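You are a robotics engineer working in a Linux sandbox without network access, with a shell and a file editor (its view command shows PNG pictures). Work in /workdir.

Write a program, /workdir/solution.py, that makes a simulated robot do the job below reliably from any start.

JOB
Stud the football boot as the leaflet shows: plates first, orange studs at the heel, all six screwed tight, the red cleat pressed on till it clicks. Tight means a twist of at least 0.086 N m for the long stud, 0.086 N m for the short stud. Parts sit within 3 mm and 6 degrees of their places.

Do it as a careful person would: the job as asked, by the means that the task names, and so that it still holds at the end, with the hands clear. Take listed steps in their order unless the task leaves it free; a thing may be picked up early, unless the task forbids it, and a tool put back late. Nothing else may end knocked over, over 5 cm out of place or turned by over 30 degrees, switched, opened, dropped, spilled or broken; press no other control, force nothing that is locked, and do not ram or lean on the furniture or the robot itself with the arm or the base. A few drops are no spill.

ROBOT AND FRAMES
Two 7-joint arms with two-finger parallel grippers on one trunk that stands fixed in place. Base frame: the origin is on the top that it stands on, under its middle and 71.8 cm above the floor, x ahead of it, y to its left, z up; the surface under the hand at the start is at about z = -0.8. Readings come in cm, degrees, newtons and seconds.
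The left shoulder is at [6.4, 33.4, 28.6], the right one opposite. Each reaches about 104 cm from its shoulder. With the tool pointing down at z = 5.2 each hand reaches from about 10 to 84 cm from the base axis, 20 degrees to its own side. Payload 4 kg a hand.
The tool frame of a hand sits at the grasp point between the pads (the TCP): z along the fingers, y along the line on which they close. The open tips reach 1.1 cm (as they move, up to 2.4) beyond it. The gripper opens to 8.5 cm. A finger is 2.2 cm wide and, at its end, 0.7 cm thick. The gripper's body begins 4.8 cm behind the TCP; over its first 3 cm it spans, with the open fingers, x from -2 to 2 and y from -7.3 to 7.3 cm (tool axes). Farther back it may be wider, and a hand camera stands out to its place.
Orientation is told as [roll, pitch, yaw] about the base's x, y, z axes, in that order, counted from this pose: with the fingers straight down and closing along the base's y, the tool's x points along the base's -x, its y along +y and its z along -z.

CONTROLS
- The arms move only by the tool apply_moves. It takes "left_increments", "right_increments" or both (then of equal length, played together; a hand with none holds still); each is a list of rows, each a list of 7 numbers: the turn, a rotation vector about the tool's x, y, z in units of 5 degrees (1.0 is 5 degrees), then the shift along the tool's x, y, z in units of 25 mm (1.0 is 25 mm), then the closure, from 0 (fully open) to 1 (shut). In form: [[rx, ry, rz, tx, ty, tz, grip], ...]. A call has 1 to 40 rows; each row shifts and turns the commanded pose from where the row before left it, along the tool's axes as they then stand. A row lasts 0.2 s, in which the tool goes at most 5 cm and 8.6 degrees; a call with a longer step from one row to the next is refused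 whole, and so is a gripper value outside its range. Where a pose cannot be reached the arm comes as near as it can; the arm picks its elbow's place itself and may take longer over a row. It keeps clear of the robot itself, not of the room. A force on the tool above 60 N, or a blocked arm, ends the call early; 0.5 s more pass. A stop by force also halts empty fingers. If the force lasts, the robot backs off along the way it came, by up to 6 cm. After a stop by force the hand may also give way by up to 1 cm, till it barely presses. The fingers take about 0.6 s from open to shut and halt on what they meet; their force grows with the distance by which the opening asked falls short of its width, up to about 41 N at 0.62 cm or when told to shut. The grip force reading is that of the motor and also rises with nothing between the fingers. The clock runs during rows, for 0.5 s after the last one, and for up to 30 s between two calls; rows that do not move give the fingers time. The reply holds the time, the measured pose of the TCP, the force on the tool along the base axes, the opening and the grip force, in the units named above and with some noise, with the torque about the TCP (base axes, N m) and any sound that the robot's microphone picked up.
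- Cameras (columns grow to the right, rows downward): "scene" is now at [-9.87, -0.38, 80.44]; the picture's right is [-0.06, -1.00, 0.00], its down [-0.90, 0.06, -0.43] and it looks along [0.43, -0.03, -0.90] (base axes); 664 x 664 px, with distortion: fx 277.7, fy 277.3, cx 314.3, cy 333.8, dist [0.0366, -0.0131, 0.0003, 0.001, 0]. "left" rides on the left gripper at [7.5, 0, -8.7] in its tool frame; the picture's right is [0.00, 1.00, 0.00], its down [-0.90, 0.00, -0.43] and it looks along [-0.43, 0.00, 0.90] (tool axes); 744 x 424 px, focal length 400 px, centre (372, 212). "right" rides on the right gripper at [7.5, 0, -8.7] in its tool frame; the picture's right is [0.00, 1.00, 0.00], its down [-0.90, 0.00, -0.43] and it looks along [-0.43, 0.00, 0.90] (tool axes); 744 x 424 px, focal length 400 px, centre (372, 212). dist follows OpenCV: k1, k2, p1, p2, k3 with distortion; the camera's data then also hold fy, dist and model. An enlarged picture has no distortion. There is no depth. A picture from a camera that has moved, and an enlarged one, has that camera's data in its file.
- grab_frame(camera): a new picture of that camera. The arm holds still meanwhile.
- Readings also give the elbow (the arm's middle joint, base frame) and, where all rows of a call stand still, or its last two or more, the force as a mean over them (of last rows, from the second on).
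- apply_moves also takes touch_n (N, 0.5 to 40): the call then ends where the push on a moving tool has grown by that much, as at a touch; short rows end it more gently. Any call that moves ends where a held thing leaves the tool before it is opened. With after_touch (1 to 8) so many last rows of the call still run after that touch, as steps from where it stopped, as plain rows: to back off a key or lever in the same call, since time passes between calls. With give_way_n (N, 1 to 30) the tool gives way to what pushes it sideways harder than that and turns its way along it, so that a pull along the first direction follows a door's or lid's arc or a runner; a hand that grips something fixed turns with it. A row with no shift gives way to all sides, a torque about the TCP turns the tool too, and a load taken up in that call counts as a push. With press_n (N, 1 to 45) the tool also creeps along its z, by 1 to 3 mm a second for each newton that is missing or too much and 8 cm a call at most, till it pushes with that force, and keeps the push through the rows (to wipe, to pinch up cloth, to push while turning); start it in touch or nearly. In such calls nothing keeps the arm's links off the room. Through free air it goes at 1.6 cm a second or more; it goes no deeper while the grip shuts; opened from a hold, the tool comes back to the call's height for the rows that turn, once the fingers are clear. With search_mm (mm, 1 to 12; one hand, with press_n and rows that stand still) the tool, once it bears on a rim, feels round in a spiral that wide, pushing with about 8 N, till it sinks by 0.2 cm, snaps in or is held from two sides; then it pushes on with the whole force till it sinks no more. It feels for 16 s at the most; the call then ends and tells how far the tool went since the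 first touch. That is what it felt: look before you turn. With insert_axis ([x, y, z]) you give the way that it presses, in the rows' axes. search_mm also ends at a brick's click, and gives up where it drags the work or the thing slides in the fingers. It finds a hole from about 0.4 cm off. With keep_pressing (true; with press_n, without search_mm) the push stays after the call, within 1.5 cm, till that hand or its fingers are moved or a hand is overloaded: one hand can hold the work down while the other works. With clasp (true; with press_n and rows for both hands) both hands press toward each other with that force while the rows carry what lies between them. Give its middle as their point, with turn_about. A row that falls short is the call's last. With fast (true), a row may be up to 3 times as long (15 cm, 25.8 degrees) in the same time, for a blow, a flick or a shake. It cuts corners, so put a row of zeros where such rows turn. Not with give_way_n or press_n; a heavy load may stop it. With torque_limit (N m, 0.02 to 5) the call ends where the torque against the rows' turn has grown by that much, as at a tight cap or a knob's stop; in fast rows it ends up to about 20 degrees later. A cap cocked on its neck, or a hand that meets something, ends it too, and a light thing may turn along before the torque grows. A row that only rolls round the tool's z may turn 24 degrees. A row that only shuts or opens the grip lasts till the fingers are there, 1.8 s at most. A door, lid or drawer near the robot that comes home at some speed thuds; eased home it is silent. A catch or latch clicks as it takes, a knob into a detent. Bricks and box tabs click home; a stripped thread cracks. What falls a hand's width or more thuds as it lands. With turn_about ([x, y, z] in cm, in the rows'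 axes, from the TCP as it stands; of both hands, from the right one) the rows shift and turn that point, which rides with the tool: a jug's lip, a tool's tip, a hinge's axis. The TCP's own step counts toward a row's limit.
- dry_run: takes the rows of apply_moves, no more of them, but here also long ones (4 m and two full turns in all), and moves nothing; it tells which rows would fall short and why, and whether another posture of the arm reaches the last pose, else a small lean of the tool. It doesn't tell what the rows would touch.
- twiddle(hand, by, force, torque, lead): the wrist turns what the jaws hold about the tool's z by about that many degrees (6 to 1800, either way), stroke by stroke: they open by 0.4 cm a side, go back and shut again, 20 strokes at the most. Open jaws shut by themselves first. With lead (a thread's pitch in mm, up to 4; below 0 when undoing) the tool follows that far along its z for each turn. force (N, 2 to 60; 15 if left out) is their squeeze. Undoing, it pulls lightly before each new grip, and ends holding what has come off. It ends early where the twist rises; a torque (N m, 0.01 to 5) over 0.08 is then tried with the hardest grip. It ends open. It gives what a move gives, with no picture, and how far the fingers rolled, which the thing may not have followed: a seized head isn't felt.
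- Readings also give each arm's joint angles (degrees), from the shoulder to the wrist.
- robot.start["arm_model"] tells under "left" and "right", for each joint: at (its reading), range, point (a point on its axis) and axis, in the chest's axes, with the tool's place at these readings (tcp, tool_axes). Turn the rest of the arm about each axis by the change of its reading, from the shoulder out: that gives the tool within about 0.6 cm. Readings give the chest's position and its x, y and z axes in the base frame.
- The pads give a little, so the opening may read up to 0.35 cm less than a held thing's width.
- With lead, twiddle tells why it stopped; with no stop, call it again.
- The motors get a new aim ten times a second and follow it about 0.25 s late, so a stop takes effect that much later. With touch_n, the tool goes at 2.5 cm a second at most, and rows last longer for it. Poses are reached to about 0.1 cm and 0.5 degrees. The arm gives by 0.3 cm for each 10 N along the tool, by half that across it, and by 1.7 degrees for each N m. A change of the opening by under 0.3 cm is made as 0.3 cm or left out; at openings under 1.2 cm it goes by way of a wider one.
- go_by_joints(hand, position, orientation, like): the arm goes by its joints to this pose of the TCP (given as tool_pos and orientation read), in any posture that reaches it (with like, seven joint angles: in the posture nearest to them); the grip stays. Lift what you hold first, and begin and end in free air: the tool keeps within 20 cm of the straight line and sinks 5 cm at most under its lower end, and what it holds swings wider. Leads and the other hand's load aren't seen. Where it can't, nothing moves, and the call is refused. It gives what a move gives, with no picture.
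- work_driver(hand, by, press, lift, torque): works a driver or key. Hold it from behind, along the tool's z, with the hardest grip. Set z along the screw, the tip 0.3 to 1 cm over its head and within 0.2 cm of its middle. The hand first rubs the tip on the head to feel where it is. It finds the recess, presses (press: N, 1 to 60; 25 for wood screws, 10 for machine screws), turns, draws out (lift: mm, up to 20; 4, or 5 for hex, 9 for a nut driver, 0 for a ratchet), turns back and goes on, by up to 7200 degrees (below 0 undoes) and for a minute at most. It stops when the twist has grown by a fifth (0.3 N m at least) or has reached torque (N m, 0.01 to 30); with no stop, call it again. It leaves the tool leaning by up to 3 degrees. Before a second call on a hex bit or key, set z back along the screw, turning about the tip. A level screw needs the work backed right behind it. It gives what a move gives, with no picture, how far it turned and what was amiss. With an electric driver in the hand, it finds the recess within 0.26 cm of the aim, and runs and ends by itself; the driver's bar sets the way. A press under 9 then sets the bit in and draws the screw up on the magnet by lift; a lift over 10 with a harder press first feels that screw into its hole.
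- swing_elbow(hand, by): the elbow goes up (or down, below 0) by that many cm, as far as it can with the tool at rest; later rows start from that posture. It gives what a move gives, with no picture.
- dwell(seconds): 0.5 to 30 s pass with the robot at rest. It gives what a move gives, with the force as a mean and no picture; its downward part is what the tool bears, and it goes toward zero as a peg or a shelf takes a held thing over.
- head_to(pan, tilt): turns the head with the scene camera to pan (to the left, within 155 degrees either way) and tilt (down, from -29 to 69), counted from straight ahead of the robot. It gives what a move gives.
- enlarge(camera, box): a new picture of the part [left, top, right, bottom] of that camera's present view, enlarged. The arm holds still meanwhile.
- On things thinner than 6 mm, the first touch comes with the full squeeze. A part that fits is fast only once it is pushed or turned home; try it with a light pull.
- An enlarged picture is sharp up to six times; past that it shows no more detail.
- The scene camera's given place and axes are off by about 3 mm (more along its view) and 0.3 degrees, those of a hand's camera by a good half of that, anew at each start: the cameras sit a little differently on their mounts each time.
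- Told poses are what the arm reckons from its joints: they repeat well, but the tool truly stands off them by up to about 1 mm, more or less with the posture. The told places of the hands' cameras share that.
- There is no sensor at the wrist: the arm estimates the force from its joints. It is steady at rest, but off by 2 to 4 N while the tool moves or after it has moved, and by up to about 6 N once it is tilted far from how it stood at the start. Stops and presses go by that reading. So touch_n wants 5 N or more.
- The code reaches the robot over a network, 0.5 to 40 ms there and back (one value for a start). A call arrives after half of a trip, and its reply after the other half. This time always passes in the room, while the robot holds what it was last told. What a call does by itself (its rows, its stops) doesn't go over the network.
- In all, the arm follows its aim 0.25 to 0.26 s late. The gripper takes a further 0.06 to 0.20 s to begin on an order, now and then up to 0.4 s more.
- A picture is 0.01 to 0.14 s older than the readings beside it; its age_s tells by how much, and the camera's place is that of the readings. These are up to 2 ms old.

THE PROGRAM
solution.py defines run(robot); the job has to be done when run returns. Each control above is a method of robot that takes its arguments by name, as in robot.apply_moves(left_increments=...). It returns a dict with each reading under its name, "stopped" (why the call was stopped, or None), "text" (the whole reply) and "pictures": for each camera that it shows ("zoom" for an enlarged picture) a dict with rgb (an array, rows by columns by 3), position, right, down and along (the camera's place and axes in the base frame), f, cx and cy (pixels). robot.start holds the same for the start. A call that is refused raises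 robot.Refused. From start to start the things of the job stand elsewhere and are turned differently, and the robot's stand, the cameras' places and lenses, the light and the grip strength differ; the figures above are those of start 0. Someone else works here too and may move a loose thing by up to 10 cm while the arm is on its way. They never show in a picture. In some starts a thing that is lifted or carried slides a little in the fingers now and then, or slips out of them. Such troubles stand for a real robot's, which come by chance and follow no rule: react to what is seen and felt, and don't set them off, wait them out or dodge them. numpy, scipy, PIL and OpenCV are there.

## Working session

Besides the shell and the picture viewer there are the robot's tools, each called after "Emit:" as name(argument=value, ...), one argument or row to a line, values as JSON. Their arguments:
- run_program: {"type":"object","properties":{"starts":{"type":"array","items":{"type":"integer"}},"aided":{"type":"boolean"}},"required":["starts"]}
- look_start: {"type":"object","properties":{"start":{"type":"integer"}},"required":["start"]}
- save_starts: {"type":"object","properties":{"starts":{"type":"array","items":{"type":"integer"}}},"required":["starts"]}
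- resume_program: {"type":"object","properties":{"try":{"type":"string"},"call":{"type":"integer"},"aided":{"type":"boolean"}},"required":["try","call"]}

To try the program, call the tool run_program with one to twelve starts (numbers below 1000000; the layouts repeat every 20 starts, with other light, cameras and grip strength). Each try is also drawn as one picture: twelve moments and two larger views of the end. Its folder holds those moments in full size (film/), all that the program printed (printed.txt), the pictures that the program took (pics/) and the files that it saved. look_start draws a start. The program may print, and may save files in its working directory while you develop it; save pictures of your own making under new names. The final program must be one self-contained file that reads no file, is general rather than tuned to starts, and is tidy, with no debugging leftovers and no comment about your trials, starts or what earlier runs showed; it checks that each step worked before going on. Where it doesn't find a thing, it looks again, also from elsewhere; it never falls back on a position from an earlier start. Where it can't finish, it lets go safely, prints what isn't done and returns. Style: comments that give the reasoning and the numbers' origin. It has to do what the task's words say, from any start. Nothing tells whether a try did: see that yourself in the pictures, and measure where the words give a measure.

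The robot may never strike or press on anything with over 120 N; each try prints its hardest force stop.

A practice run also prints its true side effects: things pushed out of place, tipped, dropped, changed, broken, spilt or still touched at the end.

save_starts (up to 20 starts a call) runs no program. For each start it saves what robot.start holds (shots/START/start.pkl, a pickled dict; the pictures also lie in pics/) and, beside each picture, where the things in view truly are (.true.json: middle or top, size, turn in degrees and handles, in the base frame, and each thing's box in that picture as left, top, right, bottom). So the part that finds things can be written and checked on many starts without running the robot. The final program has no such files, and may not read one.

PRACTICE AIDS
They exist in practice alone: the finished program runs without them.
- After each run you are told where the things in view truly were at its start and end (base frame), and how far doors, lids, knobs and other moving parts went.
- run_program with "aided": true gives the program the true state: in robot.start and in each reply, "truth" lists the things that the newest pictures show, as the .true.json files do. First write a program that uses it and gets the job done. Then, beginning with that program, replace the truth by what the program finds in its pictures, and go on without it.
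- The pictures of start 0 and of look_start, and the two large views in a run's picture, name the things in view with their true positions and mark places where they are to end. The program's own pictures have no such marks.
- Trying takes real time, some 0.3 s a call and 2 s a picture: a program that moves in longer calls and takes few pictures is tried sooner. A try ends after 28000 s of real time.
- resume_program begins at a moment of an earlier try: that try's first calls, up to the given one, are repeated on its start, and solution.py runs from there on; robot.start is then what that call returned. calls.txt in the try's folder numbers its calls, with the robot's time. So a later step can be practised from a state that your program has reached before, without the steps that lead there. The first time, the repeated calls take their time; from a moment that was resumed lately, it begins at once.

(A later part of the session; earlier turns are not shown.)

```bash
cd /workdir && cat src/j_job.py
```

```text
# ---------------------------------------------------------------- the job

HOVER = 2.8     # held this far above its post, a part does not hide the post from the hand's camera


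class Job:
    def __init__(self, robot):
        self.robot = robot
        self.hands = [Hand(robot, "right"), Hand(robot, "left")]
        self.scene = Scene(robot)
        self.grasp = None       # the grasp in force, if a hand holds a part
        self.failed = []        # the grasps that did not work
        self.troubles = Trouble, robot.Refused

    # ------------------------------------------------------------ getting about

    def park(self, but=None):
        for hand in sorted(self.hands, key=lambda hand: hand.aim_p[2]):
            if hand is not but:
                hand.park()

    def go(self, hand, p, R):
        """Go to a pose from above. The way across is the lowest clear one, so nothing can fall far."""
        self.park(but=hand)
        obstacles = self.scene.obstacles()
        posture = hand.chain.posture(p, R)
        for z in (9, 22, 25, 28, CRUISE):
            z = max(z, p[2], min(hand.aim_p[2], CRUISE))
            start, goal = at_height(hand.aim_p, max(z, hand.aim_p[2])), hand.chain.lifted(posture, p, R, z)
            if z >= CRUISE or goal is not None and all(
                    min(obstacles.room(*pose)) > 1.6 for pose in hand.route(start, at_height(p, z), R, goal)):
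                break
        hand.travel(at_height(p, z), R, goal)
        if np.linalg.norm(hand.aim_p - p) > 0.2:
            hand.move(p, R)
        if np.linalg.norm(hand.p - p) > 0.6:
            raise Trouble(f"the {hand.name} hand was stopped on its way")

    def survey(self):
        self.park()
        self.scene.survey()

    # ------------------------------------------------------------ the boot

    def find_boot(self, hand):
        scene = self.scene
        middle = scene.boot[:3]
        self.go(hand, *looking_at(middle, hand.easy_yaw(middle, scene.boot[3] + 90), CRUISE + 3))
        if not scene.find(hand.look(), SOLE, range(0, 360, 3), 0.5):
            raise Trouble("the boot is not where it was")

    def touch(self, hand, point, opening, above):
        """The height at which the finger tips meet something within `above` cm of a point on the boot."""
        R = down(hand.easy_yaw(point, self.scene.boot[3] + 90))
        self.go(hand, point + (TIP + above + 2) * UP, R)
        hand.set_jaws(opening)
        hand.move(point + (TIP + above) * UP, R)
        if not hand.feel(2 * above):
            raise Trouble("the fingers met nothing")
        return hand.p[2] - TIP

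    def calibrate(self, hand):
        """Feel the sole's height, and learn how the hand's camera truly sits on its mount.

        The posts must come out at the same places from three sides and from higher up.
        """
        TAG[0] = "cal"  #DEV
        scene = self.scene
        self.find_boot(hand)
        hand.sole = self.touch(hand, scene.on_boot(ARCH), 1.3, above=1.3)
        scene.set_sole(hand.sole)
        hand.rise(5)
        hand.set_jaws(WIDE_OPEN)
        pins = Shape(scene.pins(), spacing=0.08)
        marks = np.array([pin.mean(0) for pin in pins.solids])
        views, seen = [], []
        for side, height in ((0, 28), (-100, 10), (0, 10), (100, 10)):
            middle = scene.on_boot(marks.mean(0))
            self.go(hand, *looking_at(middle, hand.easy_yaw(middle) + side, hand.sole + height))
            view = hand.look(middle, 16)
            # As yet the camera may show the boot up to 1.5 cm too near or too far.
            x, share = max((scene.sight_boot(view, lift, 0.5) for lift in np.linspace(-1.5, 1.5, 7)),
                           key=lambda sight: sight[1])
            note("pin", x, x - scene.boot, share)  #DEV
            if share < 0.4:
                raise Trouble("the boot's posts are not to be made out")
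            views.append(view)
            seen.append(view.project(marks @ turn(UP, x[3]).T + x[:3]))
            scene.places[SOLE] = np.r_[x[:2], hand.sole, x[3]]

        def locate(x, view):
            R, eye = view.corrected(x[4:])
            return R.T @ turn(UP, x[3]), R.T @ (x[:3] - eye)

        def misses(x):
            out = [view.pixels(placed([marks], *locate(x, view))[0]) - pixels for view, pixels in zip(views, seen)]
            return np.r_[np.ravel(out), (x - told) / spread]

        # The mount is off by about 0.2 cm, more along the view, and 0.2 degrees.
        told, spread = np.r_[scene.boot, np.zeros(6)], np.array([1, 1, FIXED, 3, 0.2, 0.2, 0.7, 0.2, 0.2, 0.2])
        x = least_squares(misses, told).x
        for shape in (Shape(SOLE.solids[:2] + pins.solids), pins):
            x, shares = fit_edges([(view, shape, locate) for view in views], x, spread, [0.1, 0.07, 0.06, 0.06])
        note("cal", hand.name, x, shares)  #DEV
        if not shares.min() > 0.35:
            raise Trouble("the pictures of the boot do not agree")
        scene.places[SOLE], hand.mount = x[:4], x[4:]
        hand.white = scene.white_in(views[0])

    def prepare(self):
        scene = self.scene
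        self.survey()
        by_head, view = scene.boot[:3], scene.views[0]
        for hand in self.hands:
            if not hand.mount.any():
                self.calibrate(hand)
        error = scene.boot[:3] - view.on_level(view.project(by_head), scene.boot[2])
        note("head error", error, scene.white, [h.white for h in self.hands])  #DEV
        if np.linalg.norm(error) < 2:
            scene.mount[:3] += error @ view.R

    # ------------------------------------------------------------ fetching a part

    def viewpoints(self, hand, spot):
        """Two poses, best at right angles, from which the hand's camera sees a spot; or none."""
        obstacles, poses = self.scene.obstacles(), {}
        for yaw in range(0, 360, 20):
            p, R = looking_at(spot, yaw, CRUISE)
            if obstacles.in_sight(spot, p + R @ CAMERA) and min(obstacles.room(p, R, WIDE_OPEN)) > 4:
                q = hand.chain.posture(p, R)
                if q is not None and min(arm.reach(p) for arm in self.hands) > 19:
                    poses[yaw] = p, R, strain(hand, q)
        pair = min(((a, b) for a, b in itertools.combinations(poses, 2) if abs(wrap(a - b)) >= 40), default=(),
                   key=lambda ab: abs(abs(wrap(ab[0] - ab[1])) - 90) / 40 + poses[ab[0]][2] + poses[ab[1]][2])
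        return [poses[yaw][:2] for yaw in pair]

    def measure(self, kind, spot):
        """Look at a spot from two sides. Gives the part there, or None, and the views."""
        for hand in nearer_first(self.hands, spot):
            views = []
            for pose in self.viewpoints(hand, spot):
                self.go(hand, *pose)
                if hand.opening < WIDE_OPEN:
                    hand.set_jaws(WIDE_OPEN)
                views.append(hand.look(spot, 5 + 2 * kind.radius))
            if views:
                return (measure_plate if isinstance(kind, Plate) else measure_round)(views, kind, spot), views
        return None, []

    def spots_to_try(self, kind):
        """Spots where the head saw the kind's colour; then those seen by a hand, from all round the boot."""
        scene = self.scene
        yield from scene.likely_spots(kind)[:4]
        for offset in ([12, 0, 0], [0, -22, 0], [0, 22, 0], [-12, 0, 0], [0, -44, 0], [0, 44, 0]):
            at = at_height(scene.boot, scene.table) + offset
            hand = nearer_first(self.hands, at)[0]
            self.go(hand, *looking_at(at, hand.easy_yaw(at), CRUISE))
            hand.set_jaws(WIDE_OPEN)
            scene.spot_parts(hand.look())
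            yield from scene.likely_spots(kind)[:3]

    def find_part(self, kind):
        TAG[0] = "survey"  #DEV
        self.survey()
        note("loose", [(k.name[:5], *np.round(s, 1).tolist()) for k, s in self.scene.loose])  #DEV
        for spot in self.spots_to_try(kind):
            TAG[0] = "measure " + kind.name  #DEV
            part, views = self.measure(kind, spot)
            if part:
                part = self.scene.grounded(part)
                self.scene.single_out(spot, part)
                return part, views
            self.scene.false.append((kind, spot))
            self.scene.loose = [item for item in self.scene.loose if item[1] is not spot]
        self.scene.false = [item for item in self.scene.false if item[0] is not kind]
        raise Trouble(f"no loose {kind.name} is to be seen")

    def tool_over(self, hand, site, grasp):
        """The tool's axes for putting a part on its site."""
        heading = self.scene.boot[3]
        if isinstance(site.kind, Plate):
            heading += 180 * (grasp.frame[:, 0] @ level(heading) < 0)
        else:
            # Closing along the boot keeps the fingers off the plate's rib.
            heading = hand.easy_yaw(self.scene.on_boot(site.at), heading + 90)
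        return turn(UP, heading) @ grasp.hold.R

    def pick(self, grasp, views):
        """Close on the part and lift it. Gives the part in the tool's frame."""
        hand, part, kind = grasp.hand, grasp.part, grasp.part.kind
        TAG[0] = "pick " + kind.name  #DEV
        self.park(but=hand)
        hand.set_jaws(grasp.opening)
        self.go(hand, grasp.p + 4 * UP, grasp.R)
        # A last look from near: someone may have moved the part meanwhile.
        lean = FIXED if part.tilt < 0.01 else 2
        near = hand.look(part.middle, 4 + 2 * kind.radius)
        now, share = fit_part(views + [near], part, [0.2, 0.2, 0.2, lean, lean, 5], [0.2, 0.12, 0.07, 0.07])
        note("near", now.middle, now.middle - part.middle, share, colour_share(near, now))  #DEV
        if share < 0.2 or colour_share(near, now) < 0.3:
            raise Trouble(f"the {kind.name} is no longer where it was")
        now = self.scene.grounded(now).shifted((hand.sole - self.scene.boot[2]) * UP)
        p = grasp.p + now.middle - part.middle
        hand.settle(p + (kind.height + 0.3) * UP, grasp.R)
        if hand.feel(hand.p[2] - p[2], step=0.15) and hand.p[2] - p[2] > 0.25:
            raise Trouble(f"the fingers met something beside the {kind.name}")
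        hand.set_jaws(0.0)
        note("closed", hand.p - p, hand.gap)  #DEV
        if isinstance(kind, Lump):
            grasp.width = max(hand.gap, 1.0)
        if not hand.holds(grasp.width):
            hand.set_jaws(grasp.opening)
            raise Trouble(f"the fingers missed the {kind.name}")
        # The closing jaws have squared the part up and centred it between them.
        held = Part(kind, grasp.hold.R.T, hand.R.T @ (now.t - hand.p) * [1, 0, 1])
        self.grasp = grasp
        # The parts weigh next to nothing: one that pulls back is caught on the boot.
        if hand.move(hand.aim_p + 1.5 * UP, step=0.25, touch_n=12):
            self.let_go(0.65)
            raise Trouble(f"the {kind.name} is stuck")
        return held

    def set_down(self):
        """Lower the held part till it touches, and let go."""
        grasp, hand = self.grasp, self.grasp.hand
        p, R = grasp.release
        if hand.holds(grasp.width):
            self.go(hand, p + 1.5 * UP, R)
        if hand.holds(grasp.width) and hand.feel(1.6, step=0.08):
            hand.rise(0.05)
        note("set down", hand.p - p, hand.gap)  #DEV
        self.let_go(1.5)
        hand.rise(3, step=1.0)

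    def let_go(self, play):
        self.grasp.hand.set_jaws(self.grasp.width + play)
        self.grasp = None

    def liking(self, site, obstacles, hand, grasp):
        """Marks against a grasp that is like one that failed, or that would strain the arm over the site."""
        mark = 6 * sum(np.linalg.norm(other.p - grasp.p) < 1.5 and abs(other.R[:, 1] @ grasp.R[:, 1]) > 0.9
                       for other in self.failed)
        if not grasp.hold.direct:
            return -mark
        p, R = self.scene.on_boot(site.at) + (TIP + 1) * UP, self.tool_over(hand, site, grasp)
        q = obstacles.posture(hand, p, R) if obstacles.room(p, R, grasp.opening, (4, 10))[1] > 1.5 else None
        return -np.inf if q is None else -mark - strain(hand, q)

    def fetch(self, site):
        """Take a part for the site in a direct hold; one that has fallen over is stood up first."""
        kind, scene = site.kind, self.scene
        for _ in range(6):
            part, views = self.find_part(kind)
            obstacles = scene.obstacles()
            planner = Planner(scene, self.hands, functools.partial(self.liking, site, obstacles))
            grasp = planner.plan(part) or planner.plan(part.as_lump())
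            grasp and note("grasp", grasp.hand.name, grasp.p, grasp.R[:, 2], grasp.R[:, 0], grasp.worth, grasp.opening, {k: v for k, v in vars(grasp.hold).items() if k not in ("R", "grip")}, obstacles.room(grasp.p, grasp.R, grasp.opening, WAY_DOWN), grasp.release and (grasp.release[0], grasp.release[1][:, 2]))  #DEV
            try:
                if grasp is None:
                    raise Trouble(f"the fingers cannot get at the {kind.name}")
                held = self.pick(grasp, views)
            except Trouble:
                scene.awkward.append(part.middle)
                self.failed += [grasp] if grasp else []
                raise
            if grasp.hold.direct:
                return held
            self.set_down()
        raise Trouble(f"the {kind.name} does not stay upright")

    # ------------------------------------------------------------ putting it on

    def line_up(self, site, held):
        """Hover over the site and see in one picture how the part sits in the fingers and where the posts are.

        Gives the tool's pose that would have the part seated, the part in the tool's frame, and its colour_share.
        """
        scene, grasp, hand, kind = self.scene, self.grasp, self.grasp.hand, site.kind
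        TAG[0] = "hover " + kind.name  #DEV

        def seated():
            R = self.tool_over(hand, site, grasp)
            return scene.on_boot(site.at) - R @ held.t, R

        for _ in range(4):
            p, R = seated()
            if hand.holds(grasp.width):
                self.go(hand, p + (POST_HEIGHT + HOVER - site.at[2]) * UP, R)
            if not hand.holds(grasp.width):
                raise Trouble(f"the {kind.name} slipped out of the fingers")
            view = hand.look(scene.on_boot(site.at) + 1.5 * UP, 10)
            guess = held.moved(hand.R, hand.p)
            part = fit_held(view, guess, hand.R)
            held, share = part.moved(hand.R.T, -hand.R.T @ hand.p), colour_share(view, part)
            note("in hand", hand.R.T @ (part.t - guess.t), part.middle, share, hand.gap, self.robot.near(part.middle))  #DEV
            view.paint(view.free, part.solids, 0, 0.1 * view.scale(part.t))
            if not scene.pin_boot(view, hand.sole):
                self.find_boot(hand)
            elif np.linalg.norm(seated()[0] - p) < 0.5:
                return *seated(), held, share
        raise Trouble("the boot's posts are not to be made out")

    def put_on(self, site, held):
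        """Lower the part over its posts or peg as far as it goes by itself, and let go."""
        grasp, hand, kind = self.grasp, self.grasp.hand, site.kind
        top = (PEG_HEIGHT if kind is CLEAT else POST_HEIGHT) - site.at[2]
        rest = THREAD if site.plate else BEAD if kind is CLEAT else 0
        p, R, held, share = self.line_up(site, held)

        def is_straight():
            """A stud that has met the post's rim may tip over in the fingers; its cone then hides its colour."""
            part = held.moved(hand.R, hand.p)
            view = hand.look(part.middle, 10)
            note("straight", share, colour_share(view, fit_held(view, part, hand.R)))  #DEV
            return colour_share(view, fit_held(view, part, hand.R)) > 0.55 * share

        # The hole finds the post from 1.2 mm off. Along the pads, where pictures tell least, a new try aims anew.
        nudge = (0, -0.09, 0.09)[site.tries % 3] * level(heading_of(R[:, 0]))
        site.tries += 1
        hand.settle(p + nudge + (top + 0.3) * UP, R)
        note("settled", (hand.p - p) @ turn(UP, heading_of(R[:, 0])))  #DEV
        hand.feel(0.7)
        note("touch", (hand.p - p) @ turn(UP, heading_of(R[:, 0])), self.robot.near(p - 2 * UP))  #DEV
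        if not (hand.p[2] - p[2] < top - 0.05 and hand.is_caught() and is_straight()):
            # Should the part have taken after all, it would lift the boot: so it is drawn back by feel.
            if not hand.feel(-1.0) and hand.holds(grasp.width):
                raise Trouble(f"the {kind.name} did not go on")
        if hand.p[2] - p[2] > rest + 0.1:
            hand.feel(hand.p[2] - p[2] - rest + 0.15)
        note("down", hand.p - p, self.robot.near(p - 2 * UP))  #DEV
        self.let_go(0.65)
        site.filled = True
        hand.rise(2.5, step=1.0)

    def is_on(self, hand, site):
        """Look whether the part is at its site, and where the boot now is."""
        scene = self.scene
        TAG[0] = "check " + site.kind.name  #DEV
        for _ in range(2):
            at = scene.on_boot(site.at)
            self.go(hand, *looking_at(at, hand.easy_yaw(at, scene.boot[3] + 90), at[2] + 10))
            hand.set_jaws(WIDE_OPEN)
            view = hand.look(at, 14)
            whole = view.free.copy()
            view.paint(view.free, site.part.moved(*scene.pose(SOLE)).solids, 0, 0.3 * view.scale(at))
            if scene.pin_boot(view, hand.sole):
                break
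            self.find_boot(hand)
        else:
            raise Trouble("the boot is not to be made out from near")
        view.free, guess = whole, site.part.moved(*scene.pose(SOLE))
        part, share = fit_part([view], guess, [0.3, 0.3, FIXED, FIXED, FIXED, 20 if site.plate else 3],
                               [0.3, 0.2, 0.1, 0.07])
        note("is on", part.t - guess.t, share, colour_share(view, part), self.robot.near(part.middle))  #DEV
        return np.linalg.norm(part.t - guess.t) < 0.3 and share > 0.3 and colour_share(view, part) > 0.25

    def confirm(self, hand, site):
        if not self.is_on(hand, site):
            site.clear()
            raise Trouble(f"the {site.name} is not in its place")

    def top_of(self, site):
        return self.scene.on_boot(site.at) + site.kind.height * UP

    def press_home(self, hand, site):
        """Push on the cleat's top with the shut fingers; push fits take up to 45 N."""
        self.touch(hand, self.top_of(site), 0.0, above=0.8)
        for force in (25, 45, 45):
            if not any(arm.clicked for arm in self.hands):
                hand.press(force)
        hand.rise(3)
        if not any(arm.clicked for arm in self.hands):
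            raise Trouble("the cleat did not click")

    def check_seat(self, hand, site):
        """Feel whether the part is right down; at worst it would stand 1 cm higher, on top of the posts."""
        excess = self.touch(hand, self.top_of(site), 0.0, above=1.2) - self.top_of(site)[2]
        note("height", excess)  #DEV
        hand.rise(3)
        if excess > 0.2:
            site.fast, site.filled = False, not isinstance(site.kind, Plate)
            raise Trouble(f"the {site.name} stands {10 * excess:.1f} mm too high")

    def fit(self, site):
        hand = self.hands[0]
        if not site.filled:
            held = self.fetch(site)
            hand = self.grasp.hand
            for arm in self.hands:
                arm.clicked = False
            self.put_on(site, held)
        self.confirm(hand, site)
        if site.plate and not site.fast:
            hand.set_jaws(Spanner.LOOSE)
            post = self.scene.on_boot(site.at)
            self.go(hand, post + (TIP + 3) * UP, down(hand.easy_yaw(post)))
            Spanner(hand, self.scene, site).tighten()
            site.fast = True
            self.confirm(hand, site)
        if site.kind is CLEAT and not site.fast:
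            self.press_home(hand, site)
            site.fast = True
        self.check_seat(hand, site)
        site.done = True

    def make_safe(self):
        """Put down whatever is still held: where it came from, or else on what is under it."""
        for _ in range(3):
            if self.grasp:
                with contextlib.suppress(*self.troubles):
                    self.grasp.hand.rise(3)
                    self.set_down()
        if self.grasp:
            self.grasp.hand.feel(self.grasp.hand.p[2] - TIP - self.scene.table, step=0.08)
            self.let_go(1.5)

    # ------------------------------------------------------------ the whole job

    def persist(self, step, *arguments):
        """Try a step several times. Gives None once it has worked, else what went wrong last."""
        for _ in range(4):
            try:
                self.make_safe()
                return step(*arguments)
            except self.troubles as trouble:
                reason = str(trouble)
                print("Trouble:", reason[:150])  #DEV
                note("TROUBLE", reason)  #DEV
        return reason

    def run(self):
        sites = self.scene.sites
        unprepared = self.persist(self.prepare)
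        reasons = dict.fromkeys(sites, unprepared or "its plate is missing")
        plates = {site.kind: site for site in sites if isinstance(site.kind, Plate)}
        for _, step in itertools.groupby(sites, lambda site: type(site.kind)):
            # Each step gets a second round, since taking one part away may have made room at another.
            for site in list(step) * 2:
                if sites.index(site) in SKIP or 0 <= STOP < sites.index(site): continue  #DEV
                if not (unprepared or site.done or site.plate and not plates[site.plate].done):
                    note("SITE", site.name)  #DEV
                    reasons[site] = self.persist(self.fit, site)
        unparked = self.persist(self.park)
        for site in sites:
            if sites.index(site) in SKIP or 0 <= STOP < sites.index(site): continue  #DEV
            if not site.done:
                print(f"Not done: the {site.name} ({reasons[site]}).")
        if unparked:
            print(f"Not done: taking the hands away ({unparked}).")


def run(robot):
    Job(robot).run()
```

```bash
cd /workdir && cat src/d_things.py src/e_parts.py
```

```text
# ---------------------------------------------------------------- the things, measured in cm

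def slab(outline, bottom, top):
    """Corners of a flat solid from the (x, half width) pairs of its outline."""
    return np.array([[x, side * y, z] for x, y in outline for side in (-1, 1) for z in (bottom, top)])


def placed(solids, R, t):
    return [solid @ R.T + t for solid in solids]


# The boot's frame has its origin on the sole at the cleat's peg, and x toward the toe.
SOLE_HEIGHT = 14.93
SEAT = 0.12     # plates and cleat sit this much above the bare sole
POST_HEIGHT = 1.1
PEG_HEIGHT = 0.6
PLATE_THICKNESS = 0.3
PITCH = 0.08    # of the studs' M5 thread
THREAD = 0.5    # a stud slips over its post till it is this far above the plate; the rest is thread
BEAD = 0.15     # the cleat slips over its peg till it is this far above the sole; the rest needs a push
RIB_HEIGHT = 1.1
SOLE = Shape([
    slab([(-10.54, 1.19), (-9.84, 2.48), (-9.4, 2.73), (-7.3, 3.07), (-1.72, 2.48), (0, 1)], -0.05, 0),
    slab([(-3, 1), (-1.72, 2.48), (3.13, 3.88), (6.15, 3.86), (11.1, 3.06), (12.72, 1.27)], -0.05, 0),
    slab([(-11.2, 0.5), (-10.5, 1.9), (-9, 2.8), (-6, 3), (0, 2.95)], -1.1, -0.5),
    slab([(-1, 2.8), (5, 4.35), (8, 4.55), (10.5, 4.1), (12.5, 2.8), (13.7, 0.9)], -1.1, -0.5),
], spacing=0.4)
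POST = lathe([(0.25, 0), (0.25, POST_HEIGHT - 0.1), (0.15, POST_HEIGHT)], 16)
PEG = lathe([(0.4, PEG_HEIGHT - 0.14), (0.4, PEG_HEIGHT - 0.09), (0.3, PEG_HEIGHT)], 16)
# Under the sole: the upper, the stand's column and its base.
BOOT_BODY = [np.vstack([slab([(-11.2, 1.5), (-9, 3), (5, 4.5), (10.5, 4.3), (13.7, 1.8)], -3.5, -0.1),
                        slab([(-10, 2.5), (0, 2.5)], -9, -8)]),
             box([-8.8, -3.2], [-2.8, 2.8], [-SOLE_HEIGHT, -8]),
             box([-9, 11], [-6, 6], [-SOLE_HEIGHT, 1.2 - SOLE_HEIGHT])]
# An A3 sheet that leans back by 29 degrees; the origin is the middle of its foot.
LEAFLET = Shape([[[x, y, z] for x, z in ((0, 0), (14.8, 26.4), (14.9, 26.3)) for y in (-21, 21)]],
                spacing=1.0)
LEAFLET_PRINT = np.array([[x, y, z] for x, z in ((1.1, 2), (14.8, 26.4)) for y in (-21, 21)])
LEAFLET_BODY = np.vstack([LEAFLET.corners, box([19.3], [-21, 21], [0])])
BLOCK_HEIGHT = 1.2      # the plates lie ready on blocks on their board
BLOCK = box([-0.85, 0.85], [-1.65, 1.65], [-BLOCK_HEIGHT, -0.05])       # in the frame of the plate on it
BOARD_HEIGHT = 0.8
STUD_BOARD = Shape([box([-10, 10], [-9.5, 9.5], [0, BOARD_HEIGHT])], spacing=0.6)
PLATE_BOARD = Shape([box([-10, 10], [-7.5, 7.5], [0, BOARD_HEIGHT])], spacing=0.6)


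# Spun by `spin` from closing along a part's y, the jaws find it `width` wide between the heights in `band`.
Grip = collections.namedtuple("Grip", "spin width band")


class Kind:
    """A sort of part. Its frame has the origin under its middle.

    colour picks its pixels, see View.coloured; the limits lie halfway between the parts'
    colours and those of wood and table. rests gives the tilts at which it can lie, and for each
    how far off it may be let go: well short of where its middle would tip over an edge.
    """

    spins = range(0, 360, 15)       # the turns about its axis that leave it the same to the jaws

    def __init__(self, name, colour, shape, grips, rests):
        self.name, self.colour, self.shape, self.grips, self.rests = name, colour, shape, grips, rests
        self.height = shape.corners[:, 2].max()
        self.radius = np.linalg.norm(shape.corners[:, :2], axis=1).max()


class Plate(Kind):
    """A plate with holes at y = +-half and a rib between them; it belongs at x on the sole."""

    spins = 0, 180

    def __init__(self, name, colour, x, half):
        self.x, self.half = x, half
        solids = [box([-1.3, 1.3], [-half - 1, half + 1], [0, PLATE_THICKNESS]),
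                  box([-1.3, 1.3], [-0.37, 0.37], [PLATE_THICKNESS, RIB_HEIGHT])]
        holes = [(np.array([0, y, z]), 0.33, up) for y in (-half, half) for z, up in ((0, -1), (PLATE_THICKNESS, 1))]
        grips = Grip(0, 0.8, (PLATE_THICKNESS, RIB_HEIGHT)), Grip(90, 2.6, (0, RIB_HEIGHT))
        super().__init__(name, colour, Shape(solids, holes), grips, {0: 70, 165: 15})


class Stud(Kind):
    """A coloured hexagon with rounded corners under a bare metal cone."""

    def __init__(self, name, colour, collar, height):
        ring = [min(0.9, 0.83 / np.cos(np.radians(wrap(a, 60)))) * level(a)
                for corner in range(30, 360, 60) for a in (corner - 8, corner, corner + 8)]
        solids = [np.vstack([ring, ring + collar * UP]), lathe([(0.8, collar), (0.53, height)])]
        shape = Shape(solids, [(np.zeros(3), 0.3, -1)], spacing=0.1)
        super().__init__(name, colour, shape, [Grip(0, 1.7, (0, collar))], {0: 30, 90: 10, 115: 20})


class Lump(Kind):
    """A part just as it lies, to be pinched from any side and moved to where there is more room."""

    spins = 0, 180

    def __init__(self, kind, solids):
        shape = Shape(solids)
        band = tuple(shape.corners[:, 2].max() * np.array([0.25, 0.75]))
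        grips = [Grip(spin, round(2 * np.abs(shape.corners @ level(spin + 90)).max(), 1), band)
                 for spin in range(0, 180, 15)]
        super().__init__(kind.name, kind.colour, shape, [grip for grip in grips if grip.width < 4], {0: 10})


GREEN = Plate("green plate", lambda u, v, grey: (u < -0.22) & (v > 0) & (v < -1.1 * u), 10.0, 2.1)
BLUE = Plate("blue plate", lambda u, v, grey: (u < -0.1) & (v < -0.15), 4.4, 2.7)
BLACK = Plate("black plate", lambda u, v, grey: (abs(u) < 0.09) & (abs(v) < 0.13) & (grey < 135), -7.6, 1.95)
CLEAT = Kind("red cleat",
             lambda u, v, grey: (u > np.minimum(0.6, 0.95 - grey / 250)) & (v > -0.03) & (v < 0.7 * u - 0.05),
             Shape([lathe([(1.1, 0), (1.1, 0.85), (0.55, 1.6)], 32)], [(np.zeros(3), 0.42, -1)]),
             [Grip(0, 2.2, (0, 0.85))], {0: 45, 126: 7})
LONG = Stud("long stud", lambda u, v, grey: (v > 0.5) & (u > 0.2 + 0.14 * v) & (u < 0.45 + 0.3 * v), 1.2, 2.0)
SHORT = Stud("short stud", lambda u, v, grey: (v > 0.38 + u) & (u > 0) & (u < 0.17 + 0.15 * v), 0.84, 1.5)


# ---------------------------------------------------------------- finding parts in pictures

class Part:
    """A part of some kind with its axes R and its origin t."""

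    def __init__(self, kind, R, t):
        self.kind, self.R, self.t = kind, R, t
        self.middle = t + R[:, 2] * kind.height / 2
        self.tilt = float(np.degrees(np.arccos(np.clip(R[2, 2], -1, 1))))
        self.solids = placed(kind.shape.solids, R, t)
        self.bottom = min(solid[:, 2].min() for solid in self.solids)

    def moved(self, R, t):
        return Part(self.kind, R @ self.R, R @ self.t + t)

    def turned(self, rotation):
        """The part turned about its middle by a rotation in its own axes."""
        R = self.R @ rotation
        return Part(self.kind, R, self.middle - R[:, 2] * self.kind.height / 2)

    def shifted(self, by):
        return Part(self.kind, self.R, self.t + by)

    def lying_at(self, spot):
        """The part shifted so that it touches the level of the spot, with its middle over it."""
        return self.shifted(spot - at_height(self.middle, self.bottom))

    def as_lump(self):
        foot = at_height(self.middle, self.bottom)
        return Part(Lump(self.kind, [solid - foot for solid in self.solids]), np.eye(3), foot)

    def mask(self, view):
        """Where the view should show the part's colour."""
        mask = np.zeros_like(view.free)
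        if not isinstance(self.kind, Stud):
            return view.paint(mask, self.solids) & view.free
        view.paint(mask, self.solids[:1])
        if (view.eye - self.middle) @ self.R[:, 2] > 0:
            view.paint(mask, self.solids[1:], 0)
        return mask & view.free


def centroid(mask):
    moments = cv2.moments(mask, True)
    return np.array([moments["m10"], moments["m01"]]) / max(moments["m00"], 1)


def overlap(a, b):
    return cv2.countNonZero(a & b) / max(cv2.countNonZero(a | b), 1)


def patches(view, kind, z):
    """Masks of the patches of the kind's colour that, lying at height z, are about its size.

    The clearest comes first. A standing stud shows only a thin ring of colour, which may fall
    into pieces, so a patch is a disc with much more of the colour than the ring around it.
    """
    mask = view.coloured(kind.colour)
    radius = 1.3 * kind.radius * view.scale(view.on_level(np.array(mask.shape[::-1]) / 2, z))
    away = np.hypot(*np.mgrid[-int(2 * radius):int(2 * radius) + 1, -int(2 * radius):int(2 * radius) + 1]) / radius
    kernel = np.where(away < 1, 1 - 0.3 * away ** 2, -1.0 * (away < 2)) / (np.pi * radius ** 2)
    worth = cv2.filter2D(mask.astype(np.float32), -1, kernel, borderType=cv2.BORDER_CONSTANT)
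    while worth.max() > 0.03:
        peak = cv2.minMaxLoc(worth)[3]
        cv2.circle(worth, peak, int(1.5 * radius), 0, -1)
        yield mask & cv2.circle(np.zeros_like(mask), peak, int(radius), 1, -1)


def fit_part(views, guess, spread, reaches, axes=np.eye(3)):
    """Fit a part to the views. spread: three shifts along axes, three turns about its own axes.

    Gives the part and the least share of its edges that a view bears out.
    """
    def pose(x):
        R = guess.R @ turn_by([x[3], x[4], 0]) @ turn_by(x[5] * UP)
        return R, guess.middle + axes @ x[:3] - R[:, 2] * guess.kind.height / 2

    def locate(x, view):
        R, t = pose(x)
        return view.R.T @ R, view.R.T @ (t - view.eye)

    # A hexagon repeats after 60 degrees, so one of two starts is within 15 degrees of it.
    fits = [fit_edges([(view, guess.kind.shape, locate) for view in views], [0] * 5 + [spin], spread, reaches)
            for spin in ((0, 30) if isinstance(guess.kind, Stud) else (0,))]
    x, shares = max(fits, key=lambda fit: np.nan_to_num(fit[1]).sum())
    return Part(guess.kind, *pose(x)), np.nan_to_num(shares).min()


def fit_held(view, guess, tool):
    """Fit a part that is held between the fingers.

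    One picture tells the direction to the part well but its distance poorly. So the part is taken
    to be at the height at which it was gripped, unless that puts it over 1.6 mm aside;
    then it has slid down in the fingers, or been pushed up.
    """
    axes = turn(UP, heading_of(tool[:, 0]))

    def fitted(slide):
        shifts = [0.02, 0.03, 0.2] if slide else [0.08, 0.03, 0.01]
        spread = shifts + [FIXED, FIXED, 20 if isinstance(guess.kind, Stud) else FIXED]
        part, share = fit_part([view], guess.shifted(slide * UP), spread, [0.2, 0.12, 0.07, 0.07], axes)
        aside = (part.t - guess.t) @ axes[:, 0]
        worth = share + 0.5 * overlap(part.mask(view), seen) - 0.15 * ((slide != 0) + (aside / 0.16) ** 2)
        # Along the pads, the guess and the picture are each good to half a millimetre.
        return part.shifted(-np.clip(aside / 2, -0.05, 0.05) * axes[:, 0]), worth

    seen = view.coloured(guess.kind.colour) & view.paint(np.zeros_like(view.free), guess.solids, 1, view.scale(guess.t))
    return max(map(fitted, (0, 0.3, -0.3, -0.6, -0.9)), key=lambda fit: fit[1])[0]


def colour_share(view, part):
    """How much of what should have the part's colour does have it."""
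    mask = part.mask(view)
    return cv2.countNonZero(mask & view.coloured(part.kind.colour)) / max(cv2.countNonZero(mask), 1)


def stray_edges(view, part):
    """Length (cm) of the clear edges on the part's coloured faces that its shape does not explain."""
    R, t = view.R.T @ part.R, view.R.T @ (part.t - view.eye)
    scale, shape = view.scale(part.t), part.kind.shape
    rest = part.mask(view)
    for pixel in view.pixels(shape.points[shape.edges(-R.T @ t)] @ R.T + t):
        cv2.circle(rest, np.round(pixel).astype(int).tolist(), int(0.16 * scale), 0, -1)
    return cv2.countNonZero(cv2.Canny(view.smooth.astype(np.uint8), 35, 70) & rest) / scale


def plate_places(view, kind, places, least=0.5):
    """Those of the places around which at least that share of the view has the plate's colour."""
    size = int(1.8 * view.scale(places.mean(0)))
    share = cv2.blur(view.coloured(kind.colour).astype(np.float32), (size, size))
    pixels = view.project(places)
    return places[view.shows(pixels) & (view.sample(share, pixels) > least)]


@functools.lru_cache(maxsize=None)
def plate_lies(kind):
    """The plate flat, leaning on something either way, on its edge and upside down: (axes, shape) of each."""
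    lies = [turn_by(angles) for angles in ([0, 0, 0], [20, 0, 0], [0, 35, 0], [0, 90, 0], [165, 0, 0])]
    return [(R, Shape([(solid - kind.height / 2 * UP) @ R.T for solid in kind.shape.solids])) for R in lies]


def measure_plate(views, kind, near):
    """The plate near that point as two views show it, however it lies, or None."""
    places = [plate_places(view, kind, grid(near, 3.6, 0.2), 0.2) for view in views]
    if min(map(len, places)) == 0:
        return None

    def fitted(lie):
        R, shape = lie
        found = [search_edges(view, shape, spots, range(-180, 180, 5), 0.2) for view, spots in zip(views, places)]
        middle = meeting_point(views, [view.project(x[:3]) for view, x in zip(views, found)])
        flat = Part(kind, np.eye(3), middle - kind.height / 2 * UP)
        return [fit_part(views, flat.turned(turn(UP, x[3]) @ R), [1, 1, 1, 12, 12, 12], [0.5, 0.4, 0.3, 0.2, 0.1, 0.07])
                for x in found]

    def worth(fit):
        part, share = fit
        return share + np.mean([colour_share(view, part) - 0.03 * stray_edges(view, part) for view in views])

    fits = [fit for lie in plate_lies(kind) for fit in fitted(lie)]
    note(sorted([(round(worth((p, s)), 2), round(p.tilt)) for p, s in fits])[::-1][:7])  #DEV
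    return finish(views, max(fits, key=worth)[0])


def measure_round(views, kind, near):
    """The stud or cleat near that point as two views show it, however it lies, or None."""
    masks = [min(patches(view, kind, near[2]), default=None,
                 key=lambda mask: np.linalg.norm(centroid(mask) - view.project(near))) for view in views]
    if any(mask is None for mask in masks):
        return None
    seen = [centroid(mask) for mask in masks]
    standing = Part(kind, np.eye(3), meeting_point(views, seen) - UP * kind.height / 2)
    guesses = []
    for tilt in range(0, 181, 15):
        for heading in np.linspace(0, 360, int(20 * np.sin(np.radians(tilt))) + 1, endpoint=False):
            part = standing.turned(turn(level(heading), tilt))
            pixels = [view.project(part.middle) + at - centroid(part.mask(view)) for view, at in zip(views, seen)]
            guesses.append(part.shifted(meeting_point(views, pixels) - part.middle))

    def match(part):
        return np.mean([overlap(part.mask(view), mask) for view, mask in zip(views, masks)])

    # The outlines alone leave some poses in doubt: fit standing, upside down and the best others.
    chosen = [guesses[0], guesses[-1]]
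    for part in sorted(guesses, key=match, reverse=True):
        if len(chosen) < 7 and all(part.R[:, 2] @ other.R[:, 2] < 0.9 for other in chosen):
            chosen.append(part)
    def fitted(part):
        return fit_part(views, part, [0.5, 0.5, 0.5, 15, 15, 30], [0.25, 0.2, 0.15, 0.1, 0.07])

    def worth(fit):
        part, share = fit
        return share + match(part) - 0.05 * sum(stray_edges(view, part) for view in views) + 0.1 * (part.tilt < 8)

    # Turned over about its collar, a part keeps most of its outline: try the best two that way as well.
    fits = sorted(map(fitted, chosen), key=worth)
    fits += [fitted(part.turned(FINGERS_DOWN).shifted(part.R[:, 2] * (kind.grips[0].band[1] - kind.height)))
             for part, _ in fits[-2:]]
    note(sorted([(round(worth((p, s)), 2), round(p.tilt)) for p, s in fits])[::-1][:4])  #DEV
    return finish(views, max(fits, key=worth)[0])


def finish(views, part):
    """Fit finely, taking a nearly upright part to stand flat. None if the views show something else."""
    lean = 5.0
    if part.tilt < 8:
        part, lean = part.turned(part.R.T @ turn(UP, heading_of(part.R[:, 0]))), FIXED
    part, share = fit_part(views, part, [0.3, 0.3, 0.3, lean, lean, 20], [0.15, 0.1, 0.07, 0.07])
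    note(part.kind.name, part.middle, part.tilt, share, min(colour_share(view, part) for view in views))  #DEV
    return part if share > 0.2 and min(colour_share(view, part) for view in views) > 0.3 else None
```

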